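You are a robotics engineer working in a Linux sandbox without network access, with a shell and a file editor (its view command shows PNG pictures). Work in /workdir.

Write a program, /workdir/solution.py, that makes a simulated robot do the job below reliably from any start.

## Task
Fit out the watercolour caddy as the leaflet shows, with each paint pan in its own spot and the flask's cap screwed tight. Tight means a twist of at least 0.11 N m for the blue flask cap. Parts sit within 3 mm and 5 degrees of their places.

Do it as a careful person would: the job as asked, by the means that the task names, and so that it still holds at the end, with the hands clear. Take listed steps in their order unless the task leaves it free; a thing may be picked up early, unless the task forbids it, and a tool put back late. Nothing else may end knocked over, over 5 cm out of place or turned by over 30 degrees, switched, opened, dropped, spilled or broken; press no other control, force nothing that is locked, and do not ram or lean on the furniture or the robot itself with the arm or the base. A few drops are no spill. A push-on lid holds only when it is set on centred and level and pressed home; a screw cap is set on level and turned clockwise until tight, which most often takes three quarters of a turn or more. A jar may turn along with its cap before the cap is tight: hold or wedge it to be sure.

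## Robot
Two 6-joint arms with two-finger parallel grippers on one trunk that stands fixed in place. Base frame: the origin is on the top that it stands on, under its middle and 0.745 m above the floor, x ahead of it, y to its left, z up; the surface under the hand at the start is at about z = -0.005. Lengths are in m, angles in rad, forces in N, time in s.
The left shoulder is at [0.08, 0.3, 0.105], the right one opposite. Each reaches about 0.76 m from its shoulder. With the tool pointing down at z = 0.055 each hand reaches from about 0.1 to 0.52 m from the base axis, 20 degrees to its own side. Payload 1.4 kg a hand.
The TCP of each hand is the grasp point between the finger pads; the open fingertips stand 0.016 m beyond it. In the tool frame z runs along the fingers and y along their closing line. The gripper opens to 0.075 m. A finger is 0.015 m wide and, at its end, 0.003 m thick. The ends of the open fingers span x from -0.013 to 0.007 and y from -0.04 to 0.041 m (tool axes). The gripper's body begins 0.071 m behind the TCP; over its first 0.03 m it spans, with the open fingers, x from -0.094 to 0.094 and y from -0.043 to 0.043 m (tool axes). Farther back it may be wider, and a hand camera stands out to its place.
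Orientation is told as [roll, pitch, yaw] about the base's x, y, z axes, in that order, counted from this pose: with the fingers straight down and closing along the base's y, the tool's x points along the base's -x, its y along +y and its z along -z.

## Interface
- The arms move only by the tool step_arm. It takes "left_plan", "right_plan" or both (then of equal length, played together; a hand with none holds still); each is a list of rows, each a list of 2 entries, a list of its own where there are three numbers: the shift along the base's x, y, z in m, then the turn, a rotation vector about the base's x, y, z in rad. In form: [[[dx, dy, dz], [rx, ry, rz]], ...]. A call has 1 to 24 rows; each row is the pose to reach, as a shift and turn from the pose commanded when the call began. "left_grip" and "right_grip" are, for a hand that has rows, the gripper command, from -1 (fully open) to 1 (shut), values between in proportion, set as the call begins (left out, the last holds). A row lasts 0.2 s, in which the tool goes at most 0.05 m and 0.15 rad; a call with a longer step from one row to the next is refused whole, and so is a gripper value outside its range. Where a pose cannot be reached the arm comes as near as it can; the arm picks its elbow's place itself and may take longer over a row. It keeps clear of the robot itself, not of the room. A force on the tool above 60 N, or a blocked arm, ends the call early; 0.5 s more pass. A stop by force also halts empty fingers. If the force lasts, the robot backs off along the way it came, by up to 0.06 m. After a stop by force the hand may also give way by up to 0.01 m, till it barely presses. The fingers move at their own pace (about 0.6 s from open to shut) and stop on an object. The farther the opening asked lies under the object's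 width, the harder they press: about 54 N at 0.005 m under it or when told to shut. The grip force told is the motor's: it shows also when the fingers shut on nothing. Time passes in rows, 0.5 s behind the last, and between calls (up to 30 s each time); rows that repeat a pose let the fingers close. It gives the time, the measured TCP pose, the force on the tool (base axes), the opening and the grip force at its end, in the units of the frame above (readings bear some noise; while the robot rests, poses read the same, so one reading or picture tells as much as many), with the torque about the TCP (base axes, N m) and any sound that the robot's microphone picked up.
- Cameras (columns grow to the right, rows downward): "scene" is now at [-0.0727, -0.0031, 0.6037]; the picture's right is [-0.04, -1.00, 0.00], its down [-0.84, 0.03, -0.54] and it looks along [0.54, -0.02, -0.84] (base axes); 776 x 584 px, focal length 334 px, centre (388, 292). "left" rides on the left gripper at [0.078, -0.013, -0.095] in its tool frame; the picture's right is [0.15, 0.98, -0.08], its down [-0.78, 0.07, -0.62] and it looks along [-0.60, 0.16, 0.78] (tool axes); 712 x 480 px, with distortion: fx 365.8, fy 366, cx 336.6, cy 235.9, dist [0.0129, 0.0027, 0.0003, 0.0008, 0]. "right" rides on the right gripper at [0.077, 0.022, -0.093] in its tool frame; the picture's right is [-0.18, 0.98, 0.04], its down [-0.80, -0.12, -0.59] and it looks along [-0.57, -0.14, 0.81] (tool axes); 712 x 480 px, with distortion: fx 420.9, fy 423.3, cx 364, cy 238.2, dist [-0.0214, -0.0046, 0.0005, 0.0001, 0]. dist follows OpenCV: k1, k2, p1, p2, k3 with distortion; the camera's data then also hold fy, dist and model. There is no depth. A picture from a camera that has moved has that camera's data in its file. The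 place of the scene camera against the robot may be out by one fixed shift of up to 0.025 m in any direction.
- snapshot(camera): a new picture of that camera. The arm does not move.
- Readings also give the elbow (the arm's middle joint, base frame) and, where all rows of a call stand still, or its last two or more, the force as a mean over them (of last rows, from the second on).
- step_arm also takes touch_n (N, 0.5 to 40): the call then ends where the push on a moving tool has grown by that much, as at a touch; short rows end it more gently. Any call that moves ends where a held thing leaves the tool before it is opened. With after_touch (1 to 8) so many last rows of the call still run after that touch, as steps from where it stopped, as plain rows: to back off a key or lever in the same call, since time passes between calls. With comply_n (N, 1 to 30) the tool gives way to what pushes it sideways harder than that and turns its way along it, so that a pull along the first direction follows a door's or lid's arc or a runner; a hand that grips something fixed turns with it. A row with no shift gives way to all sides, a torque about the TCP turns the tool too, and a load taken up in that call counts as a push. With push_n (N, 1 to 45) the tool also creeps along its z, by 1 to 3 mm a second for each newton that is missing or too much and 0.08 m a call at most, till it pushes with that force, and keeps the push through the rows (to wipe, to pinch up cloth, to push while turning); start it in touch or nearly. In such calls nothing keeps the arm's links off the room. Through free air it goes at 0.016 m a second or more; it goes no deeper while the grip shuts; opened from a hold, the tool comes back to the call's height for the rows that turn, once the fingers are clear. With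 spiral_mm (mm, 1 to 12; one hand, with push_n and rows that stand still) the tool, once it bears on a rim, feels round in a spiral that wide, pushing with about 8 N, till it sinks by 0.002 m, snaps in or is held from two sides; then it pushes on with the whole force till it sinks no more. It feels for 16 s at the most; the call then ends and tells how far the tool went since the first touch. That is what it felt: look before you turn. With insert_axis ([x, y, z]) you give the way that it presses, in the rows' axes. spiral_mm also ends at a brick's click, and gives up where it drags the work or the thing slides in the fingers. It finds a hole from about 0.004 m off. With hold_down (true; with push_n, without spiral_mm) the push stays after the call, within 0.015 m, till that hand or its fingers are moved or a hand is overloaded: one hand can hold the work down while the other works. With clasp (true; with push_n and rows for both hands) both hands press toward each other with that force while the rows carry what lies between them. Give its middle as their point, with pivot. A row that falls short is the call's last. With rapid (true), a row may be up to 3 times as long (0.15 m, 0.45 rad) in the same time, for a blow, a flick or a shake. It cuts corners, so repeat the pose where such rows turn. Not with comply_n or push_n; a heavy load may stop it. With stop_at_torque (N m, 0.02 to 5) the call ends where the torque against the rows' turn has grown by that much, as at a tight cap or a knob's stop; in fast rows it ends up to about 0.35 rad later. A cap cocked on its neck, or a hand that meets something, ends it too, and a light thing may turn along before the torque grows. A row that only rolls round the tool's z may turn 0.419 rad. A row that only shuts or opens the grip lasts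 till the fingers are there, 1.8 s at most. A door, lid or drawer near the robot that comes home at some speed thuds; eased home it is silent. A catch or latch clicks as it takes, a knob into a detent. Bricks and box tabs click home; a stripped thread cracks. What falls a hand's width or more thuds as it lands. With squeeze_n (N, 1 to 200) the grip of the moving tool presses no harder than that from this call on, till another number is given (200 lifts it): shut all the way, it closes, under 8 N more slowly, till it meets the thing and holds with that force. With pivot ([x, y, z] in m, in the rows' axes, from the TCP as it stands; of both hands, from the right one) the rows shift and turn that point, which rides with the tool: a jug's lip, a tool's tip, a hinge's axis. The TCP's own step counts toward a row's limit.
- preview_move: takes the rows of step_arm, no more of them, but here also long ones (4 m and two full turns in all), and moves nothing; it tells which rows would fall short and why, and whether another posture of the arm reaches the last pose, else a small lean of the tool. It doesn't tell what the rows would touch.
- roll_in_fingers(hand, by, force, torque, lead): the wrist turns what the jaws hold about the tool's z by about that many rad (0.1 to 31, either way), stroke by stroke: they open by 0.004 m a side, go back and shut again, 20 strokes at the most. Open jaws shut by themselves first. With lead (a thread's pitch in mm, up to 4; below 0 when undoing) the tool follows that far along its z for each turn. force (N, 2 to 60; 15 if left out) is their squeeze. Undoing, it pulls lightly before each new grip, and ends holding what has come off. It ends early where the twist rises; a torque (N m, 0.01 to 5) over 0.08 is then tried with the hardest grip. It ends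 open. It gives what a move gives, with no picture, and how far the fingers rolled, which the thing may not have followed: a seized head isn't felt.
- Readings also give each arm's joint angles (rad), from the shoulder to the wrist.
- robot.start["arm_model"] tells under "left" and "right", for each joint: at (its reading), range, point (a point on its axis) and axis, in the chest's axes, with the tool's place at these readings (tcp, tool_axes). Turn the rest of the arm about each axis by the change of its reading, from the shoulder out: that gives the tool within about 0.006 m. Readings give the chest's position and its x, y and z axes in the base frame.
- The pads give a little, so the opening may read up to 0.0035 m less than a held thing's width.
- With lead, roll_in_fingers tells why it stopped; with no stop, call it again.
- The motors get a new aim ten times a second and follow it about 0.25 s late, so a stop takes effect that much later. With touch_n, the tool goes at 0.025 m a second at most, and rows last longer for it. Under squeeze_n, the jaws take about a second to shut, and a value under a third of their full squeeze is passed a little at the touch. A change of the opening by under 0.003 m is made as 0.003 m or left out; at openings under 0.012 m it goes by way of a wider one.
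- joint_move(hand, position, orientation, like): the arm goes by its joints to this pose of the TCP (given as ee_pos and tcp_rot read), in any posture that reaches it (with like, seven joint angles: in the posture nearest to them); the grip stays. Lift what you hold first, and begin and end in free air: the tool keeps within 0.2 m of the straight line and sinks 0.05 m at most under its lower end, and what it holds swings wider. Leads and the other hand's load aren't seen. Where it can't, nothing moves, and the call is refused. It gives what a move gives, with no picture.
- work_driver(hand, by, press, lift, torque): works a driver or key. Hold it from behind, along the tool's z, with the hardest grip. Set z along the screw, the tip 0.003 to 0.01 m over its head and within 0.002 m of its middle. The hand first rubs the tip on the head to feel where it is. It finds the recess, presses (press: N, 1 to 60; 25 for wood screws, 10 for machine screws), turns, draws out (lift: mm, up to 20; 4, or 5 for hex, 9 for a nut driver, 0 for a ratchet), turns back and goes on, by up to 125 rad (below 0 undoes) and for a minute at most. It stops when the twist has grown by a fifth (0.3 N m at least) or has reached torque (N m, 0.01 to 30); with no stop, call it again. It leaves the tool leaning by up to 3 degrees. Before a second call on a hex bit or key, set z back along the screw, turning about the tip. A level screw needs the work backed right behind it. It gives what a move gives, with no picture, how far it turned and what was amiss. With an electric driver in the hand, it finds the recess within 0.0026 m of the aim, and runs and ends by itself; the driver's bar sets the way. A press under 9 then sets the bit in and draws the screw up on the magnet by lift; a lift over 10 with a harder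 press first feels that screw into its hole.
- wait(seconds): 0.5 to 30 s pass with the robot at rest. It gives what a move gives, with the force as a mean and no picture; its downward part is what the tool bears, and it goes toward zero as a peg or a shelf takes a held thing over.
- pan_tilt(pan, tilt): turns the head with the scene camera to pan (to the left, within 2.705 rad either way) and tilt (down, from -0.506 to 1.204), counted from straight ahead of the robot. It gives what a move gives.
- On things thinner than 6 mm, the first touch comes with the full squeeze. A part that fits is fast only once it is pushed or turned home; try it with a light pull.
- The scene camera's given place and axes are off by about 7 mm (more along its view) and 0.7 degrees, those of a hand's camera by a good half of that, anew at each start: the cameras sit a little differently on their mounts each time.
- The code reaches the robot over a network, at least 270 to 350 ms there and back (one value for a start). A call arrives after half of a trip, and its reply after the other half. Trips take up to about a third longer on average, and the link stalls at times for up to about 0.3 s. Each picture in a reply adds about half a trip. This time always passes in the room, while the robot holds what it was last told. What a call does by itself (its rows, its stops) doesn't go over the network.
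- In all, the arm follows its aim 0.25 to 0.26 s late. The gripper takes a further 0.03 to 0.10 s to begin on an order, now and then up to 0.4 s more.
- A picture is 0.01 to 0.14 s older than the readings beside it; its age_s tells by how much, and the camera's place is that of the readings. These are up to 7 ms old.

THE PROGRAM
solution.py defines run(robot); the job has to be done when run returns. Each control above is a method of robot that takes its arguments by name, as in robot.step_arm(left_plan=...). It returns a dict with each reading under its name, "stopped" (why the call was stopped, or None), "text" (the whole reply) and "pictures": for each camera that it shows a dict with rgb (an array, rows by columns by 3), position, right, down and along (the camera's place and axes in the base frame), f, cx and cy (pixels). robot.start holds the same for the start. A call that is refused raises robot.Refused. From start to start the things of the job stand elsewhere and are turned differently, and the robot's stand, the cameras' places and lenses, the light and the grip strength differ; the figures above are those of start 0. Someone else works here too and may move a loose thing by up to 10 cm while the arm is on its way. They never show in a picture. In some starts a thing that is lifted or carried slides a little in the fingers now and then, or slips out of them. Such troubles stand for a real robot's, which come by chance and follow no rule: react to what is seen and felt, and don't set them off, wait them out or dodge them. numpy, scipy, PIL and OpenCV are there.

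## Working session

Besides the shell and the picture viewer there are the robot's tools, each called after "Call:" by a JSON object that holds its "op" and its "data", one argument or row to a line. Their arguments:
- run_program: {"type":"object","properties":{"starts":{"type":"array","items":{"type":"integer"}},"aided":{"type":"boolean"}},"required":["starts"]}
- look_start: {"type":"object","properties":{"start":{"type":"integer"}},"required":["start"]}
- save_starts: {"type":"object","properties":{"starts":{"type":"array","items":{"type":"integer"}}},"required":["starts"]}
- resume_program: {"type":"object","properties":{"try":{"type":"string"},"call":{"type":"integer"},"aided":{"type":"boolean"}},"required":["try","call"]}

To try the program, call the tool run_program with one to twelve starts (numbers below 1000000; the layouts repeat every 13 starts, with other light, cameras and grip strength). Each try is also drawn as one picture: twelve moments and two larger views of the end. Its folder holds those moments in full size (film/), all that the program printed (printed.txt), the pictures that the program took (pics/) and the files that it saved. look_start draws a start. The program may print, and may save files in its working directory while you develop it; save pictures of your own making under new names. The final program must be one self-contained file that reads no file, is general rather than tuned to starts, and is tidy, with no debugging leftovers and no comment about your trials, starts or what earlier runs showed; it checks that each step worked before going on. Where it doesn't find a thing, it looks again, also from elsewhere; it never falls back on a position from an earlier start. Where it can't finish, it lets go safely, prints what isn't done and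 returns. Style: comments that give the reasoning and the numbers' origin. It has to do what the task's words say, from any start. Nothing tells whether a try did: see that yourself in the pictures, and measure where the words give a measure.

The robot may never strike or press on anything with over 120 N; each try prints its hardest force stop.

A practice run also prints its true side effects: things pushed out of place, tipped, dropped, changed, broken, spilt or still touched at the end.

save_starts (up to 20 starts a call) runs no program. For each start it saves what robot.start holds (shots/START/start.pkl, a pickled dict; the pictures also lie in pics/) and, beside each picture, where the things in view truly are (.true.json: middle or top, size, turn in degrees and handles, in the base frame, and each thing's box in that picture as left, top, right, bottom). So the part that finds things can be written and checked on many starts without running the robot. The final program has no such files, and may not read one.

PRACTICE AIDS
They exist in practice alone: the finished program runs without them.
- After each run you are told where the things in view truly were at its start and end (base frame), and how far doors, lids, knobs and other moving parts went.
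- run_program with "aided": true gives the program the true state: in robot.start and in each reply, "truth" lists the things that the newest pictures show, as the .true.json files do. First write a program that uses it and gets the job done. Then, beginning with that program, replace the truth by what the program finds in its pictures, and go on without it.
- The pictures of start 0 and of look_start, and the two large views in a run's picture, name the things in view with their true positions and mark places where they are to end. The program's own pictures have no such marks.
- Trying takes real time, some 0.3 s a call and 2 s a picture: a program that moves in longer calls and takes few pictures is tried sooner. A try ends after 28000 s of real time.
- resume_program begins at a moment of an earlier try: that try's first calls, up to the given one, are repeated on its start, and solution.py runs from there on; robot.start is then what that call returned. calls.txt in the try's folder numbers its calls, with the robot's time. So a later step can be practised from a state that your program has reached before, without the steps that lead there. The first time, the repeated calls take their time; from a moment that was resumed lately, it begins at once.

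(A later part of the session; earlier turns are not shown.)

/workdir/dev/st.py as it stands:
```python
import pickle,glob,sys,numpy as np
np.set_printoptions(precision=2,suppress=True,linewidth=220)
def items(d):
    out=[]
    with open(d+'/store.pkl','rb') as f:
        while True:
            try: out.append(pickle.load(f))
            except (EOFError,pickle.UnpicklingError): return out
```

```bash
cd /workdir && cat src/i_job.py dev/dbg.py dev/u.py dev/x3.py dev/build.py
```

```text
# ---------------------------------------------------------------- the job

SQUEEZE = 25
IN_HAND = trust((2, 0.7, 2), (0.7, 4, 0.7))
SLIPS = offsets((np.arange(-6, 6.1), 0, np.arange(-6, 6.1)), (0, np.arange(-12, 12.1, 3), 0))


class Job:
    def __init__(self, robot):
        self.robot, self.arms = robot, [Arm(robot, side) for side in ('left', 'right')]
        self.map, self.busy = None, None

    def park(self, arm):
        bearing = 60 * DEG * np.sign(arm.base()[1])
        self.travel(arm, arm.solve(pointing(arm.base() + turn(Z * bearing) @ (0.2, 0, 0.13), bearing)))
        self.busy = None

    def travel(self, arm, goal, load=None, **options):
        """Go up, across above everything on the board, and down. The other arm makes way first."""
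        if self.busy not in (None, arm):
            self.park(self.busy)
        self.busy = arm
        # Until all is found, reckon with the flask on top of the caddy.
        tallest = (max(solid.top() for solid in self.map.caddy_solids() + self.map.part_solids(load))
                   if self.map and not self.map.missing() else 0.08)
        height = tallest + 20 * MM + TIP + (load.kind.tips if load else 0)
        corners = [arm.raised(q, height - arm.tool(q)[2, 3]) for q in (arm.q, goal)]
        if min(arm.leeway(q) for q in np.linspace(*corners, 12)[1:-1]) < -0.01:
            # The camera would swing through the arm's foot, so the hand turns farther out.
            bearing = -np.mean(corners, 0)[0]
            corners.insert(1, arm.solve(pointing(arm.base() + turn(Z * bearing) @ (0.24, 0, height), bearing)))
        arm.move(corners + [goal], **options)

    def calibrate(self):
        for arm in self.arms:
            self.park(arm)
        self.robot.pan_tilt(pan=0.0, tilt=1.0)
        caddy, size = spot_caddy(View(self.robot.snapshot(camera='scene')['pictures']['scene']))
        self.truth0 = self.robot.truth  #dbg
        sightings = []
        for arm in self.arms:
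            sightings += sight_caddy(arm, caddy, size)
            self.park(arm)
        self.map = Workplace(caddy, size * fit_errors(sightings, caddy)[0])

    def lookouts(self):
        """Postures from which the board shows row by row, each place in three or more views.

        The near row is seen from the side, where the picture is wider. In the far row the tool leans
        so that the hand stays within 0.2 m beyond the caddy's middle, for the leaflet stands behind the parts.
        """
        for arm in sorted(self.arms, key=lambda arm: arm is not self.busy):
            for row, (x, yaws, lean) in enumerate(((-0.03, (-80, 80), 0), (0.02, (0,), 0), (0.11, (0,), 0.25))):
                for y in np.arange(-0.72, 0.73, 0.12)[::(-1) ** row] + 0.06 * (row % 2):
                    position = carry(self.map.board, (x, y, 0.06))
                    postures = [arm.solve(pointing(position, yaw_of(self.map.board) + yaw * DEG, lean)) for yaw in yaws]
                    postures = [q for q in postures if q is not None]
                    if postures and 0 < position[1] * np.sign(arm.base()[1]) < 0.53:
                        yield arm, arm.raised(postures[0], 0.065)

    def survey(self):
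        views, guesses = [], []
        for arm, q in self.lookouts():
            self.travel(arm, q, opening=FULL_OPENING)
            views.append(arm.look())
            guesses += self.map.guesses(views[-1])
        self.map.identify(views, guesses)
        self.map.outline_area()

    def hover(self, stance, thing, loaded):
        """Go above a stance, high enough to clear all around by 12 mm, and take a picture."""
        arm, tool = stance.arm, stance.pose @ stance.grip.tool
        points = carry(tool, hand_points(stance.grip.width if loaded else FULL_OPENING))
        if loaded:
            points = np.vstack([points, carry(stance.pose, thing.kind.sole())])
        solids = self.map.solids_near(stance.pose, 0.15, thing if loaded else None)
        rise = HOVER
        while clearance(points + rise * Z, solids) < 12 * MM:
            rise += 2 * MM
        self.travel(arm, arm.raised(arm.solve(tool), rise), thing if loaded else None, opening=None if loaded else FULL_OPENING)
        return arm.look()

    def take(self, thing, stance):
        arm, grip, kind = stance.arm, stance.grip, thing.kind
        TAG[0] = 'take ' + thing.name  #dbg
        view = self.hover(stance, thing, False)
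        fit = self.map.track(view, thing)
        if fit.quality < 0.5:
            raise Trouble(f'the {thing.name} is not where it was')
        for other in self.map.things:
            if other is not thing and not other.seated and clearance(thing.pose[None, :3, 3], other.solids()) < 0.045:
                self.map.track(view, other)
        stance = Planner(self.map, self.arms, thing).stance(arm, thing.pose, grip, TAKING_GAPS, stance.pose)
        if not stance:
            raise Trouble(f'there is no room for the fingers at the {thing.name}')
        tool = stance.pose @ grip.tool
        arm.settle(nudged(tool, Z * min(HOVER, kind.box[2] - kind.tips + 5 * MM)), opening=grip.width + 2 * stance.gap)
        arm.move(arm.through([tool]), 0.008, free=False)
        if arm.tool()[2, 3] - tool[2, 3] > 3 * MM:
            raise Trouble(f'the fingers did not get down beside the {thing.name}')
        arm.grip(0, squeeze_n=SQUEEZE)
        if not -4.5 * MM < arm.opening - grip.width < 2 * MM:
            raise Trouble(f'the fingers did not close on the {thing.name}')
        # The fingers centre and square the part; along them it stays where it stood.
        stray = untwist(inverse(arm.tool()) @ tool) * (1, 0, 1, 0, 1, 0)
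        note('stray', (stray * 1e3).round(1), 'gap', stance.gap, 'cost', stance.cost, 'dw %.1f' % ((arm.opening - grip.width) * 1e3))  #dbg
        self.held = twist(stray) @ inverse(grip.tool)

    def sight(self, view, thing, stance, name):
        """Measure in one picture how the part lies in the fingers and where its seat is."""
        arm = stance.arm
        fit = search(view, moved(thing.kind.edges, self.held), arm.tool(), IN_HAND, (), SLIPS)
        note('held', thing.name, fit.quality, fit.seen, (untwist(inverse(arm.tool()) @ fit.pose) * 1e3).round(1))  #dbg
        if fit.quality > 0.4:
            self.held = inverse(arm.tool()) @ fit.pose @ self.held
        thing.pose = arm.tool() @ self.held
        seat = self.map.track_caddy(view) @ frame(SEATS[name] * self.map.unit)
        # The turn about the vertical that was planned among the part's twins.
        turned = yaw_of(inverse(seat) @ stance.pose)
        return seat @ upright(NOWHERE, turned - (wrapped(turned, thing.kind.period) if thing.kind.period else 0))

    def insert(self, thing, stance, name):
        arm, kind = stance.arm, thing.kind
        TAG[0] = 'insert ' + name  #dbg
        seat = self.sight(self.hover(stance, thing, True), thing, stance, name)
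        corner = seat[:3, :3].T @ self.map.caddy[:3, :3] @ (1, 1, 0) * (1, 1, 0) * (kind.name not in ('brush', 'cap'))
        low_point = corner * kind.box / 2 * (1 if kind.period else 0.707)
        tilt = np.cross(Z, corner * np.maximum(2 * MM / kind.box, 1.2 * DEG))

        def tool(ahead, height, tilted):
            return seat @ frame(low_point + corner * ahead + Z * height, turn(tilt * tilted)) @ frame(-low_point) @ inverse(self.held)

        def where(tag):
            e = inverse(seat) @ arm.tool() @ self.held
            note('  at', tag, ((carry(e, low_point) - low_point) * np.r_[np.sign(corner[:2]), 1] * 1e3).round(1), (untwist(e)[3:] / DEG).round(1), arm.force)
        arm.settle(tool(-2 * MM, kind.depth + 4 * MM, 1)); where('ready')
        seat = self.sight(arm.look(), thing, stance, name); where('seen')
        arm.move(arm.through([tool(-2 * MM, kind.depth - 4 * MM, 1)]), 0.004, free=False); where('down')
        arm.move(arm.through([tool(2.5 * MM, kind.depth - 4 * MM, 1)]), 0.003, free=False); where('drag')
        arm.move(arm.through([tool(1 * MM, kind.depth - 4.5 * MM, 0)]), 0.01, free=False); where('level')
        arm.move(arm.through([tool(0, -3 * MM, 0)]), 0.004, free=False); where('press')
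        arm.grip(stance.grip.width + 2 * stance.gap); where('open')
        arm.move([arm.raised(arm.q, HOVER)], 0.015)
        arm.grip(FULL_OPENING)
        thing.pose, thing.name = self.map.seat(name), name
        TAG[0] = 'check ' + name  #dbg
        view = arm.look()
        seat = self.map.track_caddy(view) @ frame(SEATS[name] * self.map.unit)
        fit = search(view, kind.edges[kind.edges[:, 2] > kind.depth * (kind.name not in ('brush', 'cap'))], seat, trust((4, 4, 1), (1, 1, 3)), self.map.part_solids(thing), NEARBY)
        note('SEATED', name, fit.quality, fit.seen, (untwist(inverse(seat) @ fit.pose) * 1e3).round(1), [(t['foot_top_z'], t['tilt']) for t in self.robot.truth or () if name.split()[0] in t['name'] or 'caddy' in t['name']])
        thing.pose, thing.seated = self.map.seat(name), True

    def fit_in(self, name):
        thing = min((thing for thing in self.map.things if not thing.seated and thing.name in (name, name.split()[-1])),
                    key=lambda thing: np.linalg.norm(thing.pose[:3, 3] - self.map.seat(name)[:3, 3]))
        for _ in range(3):
            take, put, final = Planner(self.map, self.arms, thing).route(self.map.seat(name))
            note('ROUTE', name, take.arm.side, final, take.cost, put.cost, take.grip.cost, take.grip.width)  #dbg
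            self.take(thing, take)
            if final:
                self.insert(thing, put, name)
                return
            tool = put.pose @ inverse(self.held)
            self.travel(put.arm, put.arm.solve(nudged(put.pose @ put.grip.tool, 10 * MM * Z)), thing)
            put.arm.move(put.arm.through([nudged(tool, -2.5 * MM * Z)]), 0.005, free=False)
            put.arm.grip(put.grip.width + 2 * put.gap)
            put.arm.move([put.arm.raised(put.arm.q, HOVER)], 0.015)
            thing.pose = put.pose
import pickle, time as _time, sys as _sys
np.set_printoptions(precision=3, suppress=True, linewidth=220)
_LOG = None; _CALLS = [0]; _STORE = []
def note(*a):
    global _LOG
    if _LOG is None: _LOG = open('notes.txt', 'w') if 'runs' in __import__('os').getcwd() else _sys.stdout
    print(f'[{_CALLS[0]}]', *[round(x, 3) if isinstance(x, float) else x for x in a], file=_LOG, flush=True)
def store(*a):
    with open('store.pkl', 'ab') as f: pickle.dump((_CALLS[0],) + a, f)
class Counted:
    def __init__(s, r): s.r = r; s.start = r.start; s.Refused = r.Refused; s.last = r.start; s.truth = r.start.get('truth')
    def __getattr__(s, n):
        def f(**kw):
            r = getattr(s.r, n)(**kw); _CALLS[0] += 1; s.last = r if n != 'snapshot' else s.last
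            if n == 'snapshot': _PIC[0] = r['pictures'][kw['camera']]
            if n == 'snapshot' and r.get('truth'): s.truth = r['truth']
            for l in r['text'].split('\n'):
                if n != 'snapshot' and not l.startswith(('left_', 'right_', 'time_s', 'chest', 'head pan', 'left joints allow', 'right joints allow')) and l.strip(): note('TEXT', l)
            return r
        return f
_PIC = [None]
def packed():
    return {k: (cv2.imencode('.jpg', np.asarray(v), [1, 96, cv2.IMWRITE_JPEG_SAMPLING_FACTOR, cv2.IMWRITE_JPEG_SAMPLING_FACTOR_444])[1] if k == 'rgb' else v) for k, v in _PIC[0].items()}
TAG = ['']
def checkpoint(job, name):
    keep = job.robot; job.robot = None
    for a in job.arms: a.robot = None; a.sample_view.image = None
    def plain(o):
        if isinstance(o, (Job, Arm, Workplace, Thing, View)): return {'__c': type(o).__name__, **{k: plain(v) for k, v in o.__dict__.items()}}
        if isinstance(o, Kind): return {'__k': o.name}
        if isinstance(o, list): return [plain(v) for v in o]
        if isinstance(o, dict): return {k: plain(v) for k, v in o.items()}
        return o
    store('check', name, plain(job)); note('CHECKPOINT', name, 'cpu %.0f' % _time.process_time(), 't %.0f' % keep.last['time_s'])
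    job.robot = keep
    for a in job.arms: a.robot = keep
def revive(state, robot):
    kinds = {n: Kind(n, state['map']['unit']) for n in Kind.TABLE}
    def back(o):
        if isinstance(o, dict) and '__k' in o: return kinds[o['__k']]
        if isinstance(o, dict) and '__c' in o:
            r = object.__new__(globals()[o['__c']]); r.__dict__.update({k: back(v) for k, v in o.items() if k != '__c'}); return r
        if isinstance(o, list): return [back(v) for v in o]
        if isinstance(o, dict): return {k: back(v) for k, v in o.items()}
        return o
    job = back(state); job.robot = robot
    for a in job.arms: a.robot = robot
    if job.busy: job.busy = [a for a in job.arms if a.side == job.busy.side][0]
    return job
# offline helpers: loads src + dbg into this namespace
import sys,glob,pickle,os
sys.path.insert(0,'/workdir/dev')
for f in sorted(glob.glob('/workdir/src/*.py'))+['/workdir/dev/dbg.py']: exec(compile(open(f).read(),f,'exec'))
from st import items
def store(*a): pass
def unpack(p): return dict(p,rgb=cv2.imdecode(p['rgb'],1))
def views(d):
    out=[]
    for it in items(d):
        if it[1]=='calib': cal=it[2:]
        if it[1]=='view':
            v=View(unpack(it[8])); v.pose=it[4]; hide_hand(v,it[5],it[6]); v.tag=it[3]; v.truth=it[7]; v.call=it[0]; v.tool=it[5]; v.side=it[2]; v.opening=it[6]; out.append(v)
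    return cal,out
def crop(v,c,r,things=(),size=300):
    px=v.project(np.array(c)); k=size/(2*r*v.focal[0]/np.linalg.norm(v.pose[:3,3]-c))
    A=np.array([[k,0,size/2-k*px[0]],[0,k,size/2-k*px[1]]]); im=cv2.warpAffine(v.image[:,:,::-1].astype(np.uint8),A,(size,size),flags=cv2.INTER_CUBIC)
    for E,T,*col in things:
      for p in Trace(v,E,T).pixels: cv2.circle(im,tuple(((A@np.r_[p,1])*16).astype(int)),16,col[0] if col else (0,255,0),-1,cv2.LINE_AA,4)
    return np.ascontiguousarray(im[::-1,::-1])
def label(im,t): cv2.putText(im,t,(3,14),0,.45,(0,0,0),3); cv2.putText(im,t,(3,14),0,.45,(0,255,255),1); return im
def sheet(ims,cols=6,out='/workdir/v/a.jpg'):
    ims=list(ims)
    while len(ims)%cols: ims.append(ims[0]*0)
    cv2.imwrite(out,np.vstack([np.hstack(ims[i:i+cols]) for i in range(0,len(ims),cols)]),[1,88])

def load(d,check,tag=None):
    its=items(d); st=[it for it in its if it[1]=='check' and it[2]==check][0]
    job=revive(st[3],None); out=[]
    for it in its:
        if it[1]=='view' and (tag is None or (tag(it) if callable(tag) else it[3]==tag)): out.append(mkview(it))
    return job,out
def mkview(it):
    v=View(unpack(it[8])); v.pose=it[4]; hide_hand(v,it[5],it[6]); v.tag=it[3]; v.truth=it[7]; v.call=it[0]; v.tool=it[5]; v.side=it[2]; v.opening=it[6]; return v
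def run(robot):
    cv2.setNumThreads(1)
    job = Job(Counted(robot)); job.calibrate(); checkpoint(job, 'calib')
    TAG[0] = 'survey'; job.survey(); checkpoint(job, 'survey')
    for name in STEPS[:5] + ['flask']:
        job.fit_in(name); checkpoint(job, name)
import sys,glob,re
parts=[open(f).read().strip('\n') for f in sorted(glob.glob('/workdir/src/*.py'))]
text='\n\n\n'.join(parts)+'\n'
if sys.argv[1:]==['final']:
    text=''.join(l for l in text.splitlines(True) if not l.rstrip().endswith('#dbg'))
else:
    text+='\n\n'+open('/workdir/dev/dbg.py').read()+''.join('\n\n'+open(f).read() for f in sys.argv[1:])
compile(text,'solution.py','exec'); open('/workdir/solution.py','w').write(text); print(len(text.splitlines()),'lines')
```

```bash
cd /workdir && ls runs | tail -30 && ls runs/010_start52 runs/010_start52/film | head -60 && ls dev && cat dev/fake.py dev/t18.py dev/t20.py | head -120
```

```text
005_start13
005_start14
005_start16
005_start19
005_start23
005_start25
006_start26
006_start27
006_start32
006_start35
007_start26
007_start27
007_start32
007_start35
008_start28
008_start30
008_start33
009_start39
009_start40
009_start41
009_start42
009_start43
009_start44
009_start45
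009_start47
009_start48
009_start49
010_start52
010_start54
010_start55
runs/010_start52:
calls.txt
film
film.png
notes.txt
pics
printed.txt
solution.py
store.pkl

runs/010_start52/film:
00_0s.png
01_23s.png
02_42s.png
03_72s.png
04_105s.png
05_128s.png
06_165s.png
07_197s.png
08_254s.png
09_317s.png
10_372s.png
11_457s.png
P.pkl
base.py
build.py
cad.pkl
colours.pkl
d_parts_G.py
dbg.py
e1.py
e2.py
fake.py
fing.pkl
map_39.pkl
map_40.pkl
map_41.pkl
map_42.pkl
map_43.pkl
map_44.pkl
map_45.pkl
map_47.pkl
map_48.pkl
map_49.pkl
mont.py
obs.pkl
st.py
t1.py
t10.py
t11.py
t12.py
t13.py
t14.py
t15.py
t16.py
t17.py
t18.py
t19.py
t2.py
t20.py
t3.py
t4.py
t5.py
t6.py
t7.py
t8.py
t9.py
things.pkl
truth.pkl
u.py
viewposes.pkl
vis0.py
x1.py
x2.py
x3.py
from u import *
TR=pickle.load(open('dev/truth.pkl','rb'))
class Fake:
    def __init__(s,n): s.start=pickle.load(open(f'shots/{n}/start.pkl','rb')); s.truth=None
def fake_job(n):
    job=Job(Fake(n)); tr=TR[n%13]; c=tr['walnut watercolour caddy']
    for a in job.arms:
        a.errors[2]=-c['foot_top_z'][0]; a.log=[]
        def play(rows,free=True,a=a,**o): a.log.append(np.array(rows)); a.q=rows[-1]
        a.play=play
    job.map=m=Workplace(upright((*c['centre'][:2],0),np.radians(c['yaw']+90)),c['size'][0]/.28)
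    return job,tr
def fill(job,tr):
    m=job.map
    for n,t in tr.items():
        for key,kn in (('rack','rack'),('paint','pan'),('flask','flask'),('eraser','eraser'),('dish','dish'),('cup','cup')):
            if key in n:
                k=m.kinds[kn]; th=Thing(k,upright((*t['centre'][:2],0),np.radians(t['yaw']+(90 if (t['size'][0]>t['size'][1])!=(k.box[0]>k.box[1]) else 0))))
                if kn=='pan': th.name=n.split()[0]+' pan'
                m.things.append(th); break
    for kn,p in dict(eraser=(68,-488,0),dish=(-30,-505,0),cup=(158,-490,0),cap=(5,-425,0),brush=(160,230,6)).items():
        if m.kinds[kn] in m.missing(): m.things.append(Thing(m.kinds[kn],m.caddy@frame(np.array(p)*m.unit)))
if __name__=='__main__':
  for n in range(13):
    job,tr=fake_job(n); L=list(job.lookouts())
    for a in job.arms: job.park(a)
    for a,q in L: job.travel(a,q)
    out=[]
    for a in job.arms:
        Q=np.vstack(a.log[1:]); P=np.array([carry(inverse(job.map.board)@a.tool(q),hand_points(.075)) for q in Q])
        out+=[a.side,sum(b is a for b,_ in L),len(Q),'X %.0f z %.0f lee %.2f'%(P[...,0].max()*1e3,P[...,2].min()*1e3,min(a.leeway(q) for q in Q))]
    print(n,*out)
from u import *
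import time
cv2.setNumThreads(1)
LOG=[]
import u; u.note=lambda *a: LOG.append(a)
for d in sys.argv[1:]:
    job,V=load(d,'calib','survey'); m=job.map; t=time.process_time(); LOG.clear()
    gs=[g for v in V for g in m.guesses(v)]; t1=time.process_time(); m.identify(V,gs)
    line=[]
    for n,k in m.kinds.items():
        L=[l for l in LOG if l[0]=='guess' and l[1]==n]; tk=[l[2] for l in L if l[5]]; fr=[l[2] for l in L if l[4] and not l[5]]; ot=[l[2] for l in L if not l[4]]
        line.append('%s %s%.2f/%.2f/%.2f'%(n,'MISS '*(len(tk)<k.count),min(tk or [0]),max(fr or [0]),max(ot or [0])))
    print(d[-2:],' '.join(line),'t %.0f %.0f'%(t1-t,time.process_time()-t1),flush=True)
    T={}
    for tr in [job.truth0 or []]+[v.truth or [] for v in V]:
        for x in tr: T[x['name']+str(x['centre'][1]>0)*('rack' in x['name'])]=x
    pickle.dump((m.caddy,m.unit,T,[(th.kind.name,th.pose,th.colours) for th in m.things]),open('dev/map_%s.pkl'%d.split('start')[1],'wb'))
from fake import *
import time
for n in map(int,sys.argv[1:]):
    job,tr=fake_job(n); m=job.map; f='dev/map_%d.pkl'%(39+n)
    if os.path.exists(f):
        caddy,unit,T,things=pickle.load(open(f,'rb')); tr={k:v for k,v in {**tr,**T}.items() if 'paint' in k}
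        m.things=[Thing(m.kinds[k],m.caddy@inverse(caddy)@p) for k,p,_ in things if k!='pan']
    fill(job,tr); m.outline_area(); out=[]; t=time.time()
    for name in STEPS:
        th=max((t for t in m.things if not t.seated and t.name in(name,name.split()[-1])),key=lambda t:t.pose[1,3],default=None); s=''
        if not th: continue
        for i in range(3):
            try: a,b,final=Planner(m,job.arms,th).route(m.seat(name))
            except Trouble as e: s+='FAIL'; break
            s+=a.arm.side[0].upper()+('~%.1f'%a.grip.cost if a.grip.cost else '')+('n' if th.kind.name=='pan' and a.grip.width<.025 else '')+(('(%.1f,%.1f)'%(a.cost,b.cost)) if max(a.cost,b.cost)>1.7 else ''); th.pose=b.pose
            if final: break
        th.pose=m.seat(name); th.seated=True; out.append(name[:3]+':'+s)
    print(n,' '.join(out),'%.0fs'%(time.time()-t))
```

View /workdir/start0/pics/000_scene.png

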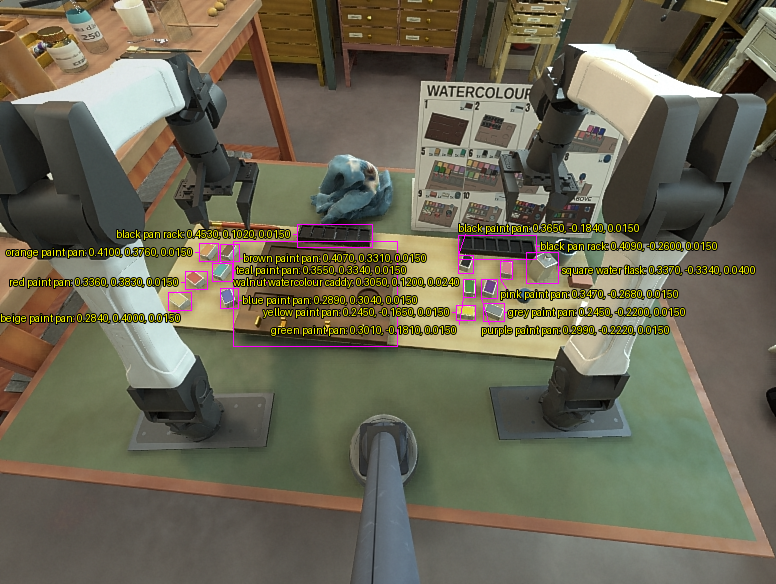

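```bash
cd /workdir && grep -n "CHECKPOINT survey" runs/010_start52/notes.txt; awk '/CHECKPOINT survey/{f=1} f' runs/010_start52/notes.txt | cut -c1-210 | head -150
```

```text
116:[100] CHECKPOINT survey cpu 41 t 218
[100] CHECKPOINT survey cpu 41 t 218
[100] ROUTE far rack left True 0.61 0.763 0 0.041
[101] play right 24 True [-0.7 -4.5 -2.3 -1.7  1.6  0.4] [ 0.  -0.8  1.2 -8.  -2.8 -1.1] [ 0.8 -0.9  0.7] w 75.0
[102] play left 21 True [ 4.8 -4.   3.6 -1.1  4.2 -0.4] [-1.1 -1.2  0.6  3.4 -2.9 -5.2] [ 0.5 -0.7  0.8] w 75.0
[103] track rack 0.861 0.751 [ -1.2  -1.6   0.9 -15.7   5.4  -6.1]
[104] play left 3 True [-0.9  0.5 -3.1  4.7 -0.9 -4.5] [-0.4  0.4  0.6 -0.1  2.2 -3.6] [-0.5 -0.1 -0.4] w 52.9
[105] play left 4 False [-0.3 -1.4 -0.1 -1.1  0.1 -1.5] [ 0.4  0.   0.6 -0.8 -2.5 -1.3] [ 0.6 -0.4  0.5] w 52.9
[106] grip left w 40.9 [-1.7  0.5  1.3] [ 0.03 -0.02 -0.02]
[106] stray [ 0.3 -0.  -4.4  0.   1.3  0. ] gap 0.006 cost 0.588 dw -0.3
[107] play left 12 True [-1.1  1.3  4.3  0.4  9.6  0.4] [-0.7  2.2 -1.9 10.7  3.3  1.4] [-0.2 -0.4  0.6] w 40.9
[108] held rack 0.749 0.595 [-1.9 -0.1  0.8 -1.2  6.8 -0.8]
[108] caddy 0.885 133 [-0.9 -0.3 -0.6 -3.4  3.3 -0.7]
[109] play left 4 True [-2.2 -0.1  2.2 -0.7  6.3 -0.3] [ 0.1  1.9 -0.8  6.4 -0.2  1.6] [ 0.   0.2 -0.5] w 40.9
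[110] play left 2 True [-0.5  6.9  1.2 -1.4  2.3 -3.4] [-0.3  0.6 -2.8  3.7  5.8 -3. ] [-0.7 -0.4 -2.4] w 40.9
[111] play left 2 True [-1.2  6.1  2.2 -1.8  0.3 -0.3] [-0.4  0.6 -2.6  1.9  6.2  1. ] [-0.3 -0.1 -1. ] w 40.9
[111]   at ready [-2.6 -1.4  7.5] [-1.1  3.1  0.1] [-0.3 -0.1 -1. ]
[112] held rack 0.734 0.595 [ 0.1 -0.  -0.2 -1.6  3.3 -2.2]
[112] caddy 0.857 124 [ 0.1  0.7 -0.3 -2.5  1.6 -2.2]
[112]   at seen [-3.1 -2.1  6.9] [-1.4  3.3  0.3] [-0.3 -0.1 -1. ]
[113] play left 3 False [-0.1  1.2 -0.8 -4.3  4.8  1.7] [ 1.4  0.5 -0.5  3.8 -4.9  1.6] [ 0.5 -0.6 -0.6] w 40.9
[113]   at down [-0.7 -1.2  2.2] [-1.   2.5  0.1] [ 0.5 -0.6 -0.6]
[114] play left 3 False [  2.5   1.9   0.3   5.7 -11.2   3.7] [-2.1 -2.3 -0.2 -8.8 10.3  1.7] [-1.  -1.5 -0.1] w 40.9
[114]   at drag [ 0.3 -0.2  1. ] [-1.8  3.3  0.1] [-1.  -1.5 -0.1]
[115] play left 4 False [ 1.7 -1.1 -0.7  2.1 -6.3  2.8] [-0.6 -1.5  0.8 -6.   1.9  1. ] [ 0.9 -1.1  2.1] w 40.9
[115]   at level [ 0.5 -0.7  1.9] [-0.4  0.1  0.1] [ 0.9 -1.1  2.1]
[116] play left 3 False [ -1.6  -4.2 -16.3  20.6  -6.3  -0.5] [ 0.3 -0.6  5.6 -6.   1.7  1. ] [-0.7  2.1  8.7] w 40.9
[116]   at press [ 0.2 -0.7  2.1] [-0.4  0.1  0.1] [-0.7  2.1  8.7]
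[117] grip left w 48.8 [-1.6 -0.5  4.5] [ 0.01 -0.13 -0.04]
[117]   at open [-3.  -0.5  2.5] [-0.4  0.7  0.1] [-1.6 -0.5  4.5]
[118] play left 4 True [ 0.   3.4  0.1 -5.2  0.   0. ] [ 1.  -0.3 -1.2 -0.4 -1.5  0. ] [ 0.2  0.5 -0.6] w 49.0
[119] grip left w 75.0 [-0.4  0.8 -0.1] [ 0.02 -0.02 -0.01]
[120] caddy 0.884 155 [ 0.5 -0.1 -1.1 -1.6  1.9 -0. ]
[120] SEATED far rack 0.681 0.802 [-0.5 -0.3  1.3 -3.5  4.1  2.7] [([0.007, 0.042], 0)]
[120] CHECKPOINT far rack cpu 42 t 255
[120] ROUTE near rack right False 0.419 0.703 0 0.041
[121] play left 18 True [-3.3  1.6 -4.3 -9.6 11.8 -2.9] [-0.7  4.3  0.2 16.4  4.2  0.5] [0.6 0.3 0.7] w 75.0
[123] play right 29 True [  0.8  -1.7  -0.    0.4 -12.8  -1.8] [-0.5  2.3  0.1 12.7  1.7  2.5] [0.1 0.  0.4] w 75.0
[124] track rack 0.751 0.729 [-0.6  1.   0.7 -9.8 -2.1  2.9]
[124] track pink pan 0.827 1.0 [-1.3  1.7 -0.8 11.2  3.8  9. ]
[125] play right 3 True [-0.1  0.1  1.2  0.9 -4.2  0.8] [-0.8  0.5 -0.4  3.5  3.1 -0.9] [0.6 0.2 0.4] w 52.9
[126] play right 2 True [ 2.9  4.1 -0.8  0.9  1.8  1.3] [-0.3  0.7 -1.1 -2.8  3.6  1.6] [-1.4 -0.1  0.2] w 52.9
[127] play right 2 True [ 2.4  3.3 -0.8 -2.1  0.  -3.9] [ 0.6  0.9 -1.  -0.1  0.4  6.3] [0.8 0.5 0.8] w 52.9
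[128] play right 3 False [-1.5 -5.1 -0.2  0.5  0.   1.1] [ 0.3 -0.5  1.8  1.1 -4.6 -2.6] [ 0.  -0.1  0.4] w 52.9
[129] grip right w 40.9 [0.2 0.8 0.4] [-0.13  0.01 -0.02]
[129] stray [-0.4  0.  -0.9 -0.   0.9 -0. ] gap 0.006 cost 0.413 dw -0.3
[131] play right 25 True [ 5.   9.9 -3.5  2.1 -6.3  3. ] [-1.7  1.9 -1.7 -0.7 10.4  1.9] [0.6 0.4 0.6] w 40.9
[132] play right 4 False [  3.1   0.2 -15.4  20.    2.4   5.6] [-0.1  0.8  3.6 -4.9  2.1 -2.5] [-0.4  0.7  1.9] w 40.9
[133] grip right w 48.9 [-0.1  0.3  0.3] [0.01 0.02 0.01]
[134] play right 4 True [-4.   0.4 -2.1  0.2  2.  -1. ] [ 1.5 -0.7  0.3 -0.6 -2.3 -3. ] [-0.4  0.4 -1.5] w 48.9
[134] ROUTE near rack left True 1.194 0.743 0 0.041
[135] play right 19 True [ 1.3 -6.5  1.7  3.5 -0.4  1.4] [-0.4  1.5  1.  -0.9 -1.  -0. ] [ 0.  -0.4 -0.1] w 48.9
[137] play left 27 True [ 2.   1.3  6.8 -5.9  2.5 -0. ] [-0.5 -0.1 -2.3  3.1 -0.9 -2. ] [-0.5  0.9 -0.4] w 75.0
[138] track rack 0.94 0.784 [  0.7  -0.1   2.5  -5.1   4.  -11.5]
[139] play left 3 True [ 0.8  6.8 -5.   1.3  0.5 -4.2] [ 0.1 -0.3 -1.7  2.8  1.3 -5.1] [ 1.1 -2.4  1.1] w 53.2
[140] play left 2 True [-0.1 10.  -3.   1.3 -0.9 -1.2] [-0.2  0.1 -3.5  6.4  5.3 -1.1] [-0.9  0.8 -1. ] w 53.2
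[141] play left 2 True [-2.3  8.  -3.   1.3 -2.1 -1.2] [ 0.6  0.4 -2.6  4.1  5.2  1. ] [ 1.2 -0.9  0. ] w 53.2
[142] play left 3 False [-0.7  5.9 -1.4  0.8  4.5  2.8] [ 0.7  0.7 -2.3  6.9 -0.9  3.5] [1.6 0.2 0. ] w 53.2
[143] grip left w 40.9 [0.  0.  0.7] [0.03 0.05 0.01]
[143] stray [ 0.5 -0.  -2.5  0.   0.5  0. ] gap 0.006 cost 1.492 dw -0.3
[144] play left 21 True [-3.5  7.4 -3.   0.7  7.2 -2.4] [ 1.6  1.7 -1.1  8.7  0.5  1. ] [0.3 0.3 0.1] w 40.9
[145] held rack 0.833 0.622 [-0.   0.4 -0.4 12.1 -2.1  2.3]
[145] caddy 0.884 237 [-0.3 -0.7 -0.  -0.9 -3.3 -0.9]
[146] play left 4 True [ 0.4  2.8  3.  -0.6 -4.2 -1.7] [-1.1 -0.2 -1.6 -1.   6.6 -2. ] [-0.9 -0.6 -0.3] w 40.9
[147] play left 2 True [ 0.4  4.   0.  -1.2  1.2 -0.8] [ 0.2  0.  -1.1  2.4  1.7 -1.2] [ 0.2  0.1 -1.5] w 40.9
[147]   at ready [-1.8 -1.9  9.2] [ 1.1 -2.9 -0.1] [ 0.2  0.1 -1.5]
[148] held rack 0.894 0.622 [ 0.1 -0.  -0.1  4.2  1.9 -0. ]
[148] caddy 0.892 226 [-0.2  0.2 -0.4  0.5 -3.1  0.7]
[148]   at seen [-1.6 -2.   9.6] [ 1.  -3.1 -0.1] [ 0.2  0.1 -1.5]
[149] play left 3 False [-0.4 -1.  -5.7  5.6  5.2  2.9] [ 0.8  0.6  1.8  4.  -3.6  3.2] [-0.1  0.3  0.1] w 40.9
[149]   at down [-1.4 -1.1  4.4] [ 1.  -2.6  0.2] [-0.1  0.3  0.1]
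[150] play left 3 False [  0.1   0.   -2.2   3.7 -12.6  -0.9] [ -1.2  -1.7   0.1 -10.2   7.6  -0.7] [-1.7 -0.7 -0.3] w 40.9
[150]   at drag [1.4 0.4 1.3] [ 1.8 -3.2 -0. ] [-1.7 -0.7 -0.3]
[151] play left 4 False [ 1.4  3.7 -9.   8.8 -4.7 -1.9] [-0.  -1.4  0.9 -2.2  5.4 -3.4] [ 0.6  0.3 -0.9] w 40.9
[151]   at level [ 1.3 -0.5  2.3] [ 0.2 -0.3 -0.2] [ 0.6  0.3 -0.9]
[152] play left 3 False [ -0.7  -4.5 -18.5  22.3  -1.8  -3.1] [ 0.8 -0.5  5.7 -1.8  0.3 -2.4] [ 0.6 -1.1  5.9] w 40.9
[152]   at press [ 1.1 -0.5  2.5] [ 0.1 -0.  -0.1] [ 0.6 -1.1  5.9]
[153] grip left w 49.0 [ 0.5 -1.8  3. ] [-0.02  0.14  0.01]
[153]   at open [ 4.  -0.6  3.4] [ 0.1  1.  -0. ] [ 0.5 -1.8  3. ]
[154] play left 4 True [-2.   1.9 -0.1  1.5  2.  -0. ] [ 0.1  1.1 -0.4  3.5  1.8  2.1] [-0.2  0.2 -1.2] w 49.0
[155] grip left w 75.0 [-0.1  0.8 -0.1] [-0.01 -0.02  0.  ]
[156] caddy 0.881 239 [ 0.8 -0.5  0.1 -2.4 -6.9 -1.9]
[156] SEATED near rack 0.866 0.783 [ 0.6  0.   0.4 -3.4  3.7 -0.7] [([0.007, 0.042], 0)]
[156] CHECKPOINT near rack cpu 44 t 324
[156] ROUTE yellow pan left True 1.222 1.302 0.625 0.022
[157] play left 17 True [ 0.3 -0.1 -9.3  3.3  0.9  0.1] [ 0.4 -0.9  2.4 -5.1 -3.2 -0.1] [ 0.7 -1.9  0.3] w 75.0
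[158] track yellow pan 0.713 1.0 [-1.6 -1.2  5.8 -1.9  0.6  2.7]
[158] track green pan 0.814 0.931 [  1.5  -3.    1.9 -16.7   1.7  -5.9]
[158] track grey pan 0.731 1.0 [  1.4  -3.6   4.3 -16.2   0.5 -15. ]
[159] play left 3 True [-0.7  7.2  7.1 -9.4  3.   5.2] [ 0.7  0.  -5.2  5.8  0.5  6.4] [0.6 0.3 0.1] w 51.0
[160] play left 3 True [  1.3  10.4 -20.9  17.8  -1.4  -1.8] [-0.9  0.2  0.3  5.9  3.7 -3.3] [ 0.   0.8 -1.1] w 34.9
[161] play left 2 True [ 1.2  8.4 -2.9  1.6 -2.  -1.1] [-0.9 -0.2 -3.3  5.5  4.4 -2.6] [ 1.2 -1.5  0.4] w 34.9
[162] play left 3 False [-1.   7.8 -2.   6.2  3.   0.2] [ 0.3  1.9 -3.3 12.1  2.3  1.9] [ 0.7 -1.6 -0.6] w 34.9
[163] grip left w 20.8 [-0.7  0.4  0.6] [0.01 0.05 0.02]
[163] stray [-1.8 -0.  -1.1  0.  -8.   0. ] gap 0.006 cost 1.39 dw -0.8
[164] play left 22 True [-1.6  3.3 -3.6  7.5  4.1  2.3] [-0.6  1.3 -0.2  4.7  6.2  4.9] [-0.8 -0.6  0.4] w 20.8
[165] held yellow pan 0.977 0.455 [  0.3  -0.1   0.1   1.8 -18.4  -3.8]
[165] caddy 0.877 251 [-0.8  2.2 -0.8  3.4  2.6 -1.2]
[166] play left 5 True [-1.6 -0.1  0.2 -0.2  1.3 -2.2] [ 0.1  0.8 -0.1  1.6 -0.4 -0.4] [-1.5 -0.5  0.1] w 20.8
[167] play left 2 True [-0.9  1.9  0.2 -0.2  1.3 -1.7] [ 0.   0.6 -0.7  1.8  1.6 -0.5] [-0.2  0.6  0.3] w 20.8
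[167]   at ready [-2.1 -1.4 10.5] [-5.2  3.6 -0. ] [-0.2  0.6  0.3]
[168] held yellow pan 0.965 0.465 [ 0.2 -0.  -0.2 -0.4 -9.4 -0.6]
[168] caddy 0.84 272 [ 0.6 -0.6 -1.1  4.1  1.4 -2.7]
[168]   at seen [-3.  -0.6 10.9] [-5.2  3.1  0.2] [-0.2  0.6  0.3]
[169] play left 3 False [-3.3  0.9 -7.3  5.7 -0.6  0.7] [ 0.9  0.9  1.5 -0.8 -0.5  3.9] [0.6 1.5 1. ] w 20.8
[169]   at down [-1.2 -1.   4.7] [-5.3  3.4  0.2] [0.6 1.5 1. ]
[170] play left 3 False [ 4.9  2.4  1.3  6.4 -2.7  5.4] [-2.4 -2.1 -1.  -2.  10.8 -0. ] [-2.1 -0.4 -0.1] w 20.8
[170]   at drag [0.1 0.1 2. ] [-5.5  4.1  0. ] [-2.1 -0.4 -0.1]
[171] play left 6 False [ -4.4   7.3  -5.9   9.8 -12.2  -2.7] [-1.  -0.2 -1.  -9.1 13.1 -0.6] [ 1.2 -0.3  1.1] w 20.8
[171]   at level [-0.2  0.4  1.4] [-0.6  0.7 -0. ] [ 1.2 -0.3  1.1]
[172] play left 3 False [ -6.4   1.5 -19.9  25.6  -8.8  -3.6] [-0.1  1.   4.3 -6.4  8.5  1.1] [ 0.3 -0.3  4.2] w 20.8
[172]   at press [-0.4  0.8  1.1] [-0.4  0.4  0.1] [ 0.3 -0.3  4.2]
[173] grip left w 29.8 [-0.9  0.   0.1] [ 0.   -0.01  0.  ]
[173]   at open [-0.5  0.9  1.5] [-0.5  0.5 -0. ] [-0.9  0.   0.1]
[174] play left 4 True [ 1.   7.1  1.2 -0.   5.  -0. ] [-0.4  0.6 -2.6  6.3  7.1 -0. ] [-0.6  0.1 -0.9] w 29.8
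[175] grip left w 74.5 [ 1.   0.  -0.6] [0.03 0.01 0.  ]
[176] caddy 0.847 265 [ 0.3  0.2 -0.5  3.8  4.8  2.9]
[176] SEATED yellow pan 0.96 1.0 [-0.3  0.2  1.3  1.9  9.   1.6] [([0.007, 0.042], 0), ([0.031, 0.048], 0)]
[176] CHECKPOINT yellow pan cpu 44 t 356
[176] ROUTE orange pan left True 0.472 0.787 0 0.033
[177] play left 20 True [-2.1  0.5 -4.9  3.1 -2.4  1.3] [ 0.5  0.6  1.1 -1.8 -2.   3.4] [-0.5  0.   1.4] w 74.5
[178] track orange pan 0.892 1.0 [-1.1  0.7  0.6 21.8 -9.7  4.4]
[178] track brown pan 0.994 0.472 [-1.9  0.1  0.6 -0.8  0.2 -1.4]
[179] play left 3 True [-3.   4.5  3.8 -1.   0.5  0.5] [-1.3  0.8 -2.4 -1.9  6.9  3.5] [ 0.   0.3 -0.2] w 50.8
[180] play left 2 True [-3.   2.5 -0.2 -3.9  0.1  0.9] [ 0.6  1.4 -0.9  0.7 -1.5  3.9] [ 0.8  0.3 -0.1] w 46.8
[181] play left 2 True [-1.   2.4 -3.2  1.2  1.3  1.4] [ 0.4  0.7 -0.2  1.1  0.9  2.4] [ 0.7  2.  -0.4] w 46.8
[182] play left 3 False [-1.  -8.3  5.5 -6.2 -0.2  1.4] [ 0.4  0.5  1.5  2.8 -8.4  2.4] [-0.8 -0.2  0.7] w 46.8
[183] grip left w 32.3 [0.4 0.2 1.5] [0.02 0.   0.  ]
[183] stray [-0.1 -0.  -2.4  0.  -2.5  0. ] gap 0.006 cost 0.458 dw -0.7
[184] play left 13 True [-0.2  3.1 -2.3 -2.9 -7.3 -1. ] [ 1.  -1.3 -0.1 -7.5 -1.1 -0.8] [ 0.5 -0.7  0.2] w 32.3
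[185] held orange pan 0.81 0.64 [-0.9 -0.1  0.3  0.3 60.1 -0.8]
[185] caddy 0.831 342 [-0.4 -0.4 -0.1 -3.3  1.3  4.3]
[186] play left 4 True [-0.3 -2.7 -0.5  3.6  0.8  2.8] [-0.4  0.3  1.   1.   0.4  3. ] [-0.9  0.4  0.5] w 32.3
[186]   at ready [-2.5 -1.7 12.2] [-5.2  3.5  0.2] [-0.9  0.4  0.5]
[187] held orange pan 0.792 0.64 [-0.  -0.   0.1 -0.1  2.3 -0.8]
[187] caddy 0.846 354 [-0.2  0.2 -0.4 -1.7  0.5  1.1]
[187]   at seen [-2.2 -1.9 12.2] [-5.5  3.5  0.2] [-0.9  0.4  0.5]
[188] play left 4 False [-1.5  0.  -5.2  7.1  0.3 -2.1] [-0.1  0.6  1.3  0.4  1.8 -0.6] [-0.3 -0.3  3.2] w 32.3
[188]   at down [-2.2 -1.4  4.5] [-5.3  3.6 -0. ] [-0.3 -0.3  3.2]
[189] play left 4 False [ 3.9  4.4 -2.7  8.7 -2.5 -1.5] [-1.9 -1.6 -0.6 -1.4 10.5 -5.1] [-2.  -0.6  0. ] w 32.3
[189]   at drag [0.6 0.6 2.5] [-5.4  4.1 -0.3] [-2.  -0.6  0. ]
[190] play left 6 False [-3.1  5.3 -4.4  3.8 -6.5 -5.9] [-0.  -0.  -0.5 -5.6  6.  -2.7] [0.7 0.8 0.4] w 32.3
[190]   at level [0.9 0.8 2.1] [-0.4  0.3 -0.2] [0.7 0.8 0.4]
[191] play left 3 False [ -6.2  -3.5 -16.4  18.3  -6.5  -6.9] [ 0.8  1.   5.4 -6.6 -0.  -0.7] [1.3 1.2 3.7] w 32.3
[191]   at press [0.7 0.9 2.3] [-0.4 -0.  -0. ] [1.3 1.2 3.7]
[192] grip left w 41.3 [1.6 0.4 1.3] [ 0.02  0.05 -0.01]
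[192]   at open [0.8 0.6 2.3] [-0.3 -0.1  0.1] [1.6 0.4 1.3]
[193] play left 4 True [ 2.   5.  -1.5  0.8  0.   0. ] [-0.1 -0.7 -1.3  0.7  4.1 -2. ] [-0.8 -0.2 -0.9] w 41.3
[194] grip left w 75.0 [-0.5  1.  -0.9] [ 0.01 -0.01  0.01]
[195] caddy 0.749 413 [ 0.6 -0.5  0.4 -4.4 -4.  -2.1]
[195] SEATED orange pan 0.948 1.0 [ 0.1  0.3  0.2 10.9 -0.3  5.2] [([0.007, 0.042], 0), ([0.031, 0.048], 0)]
```

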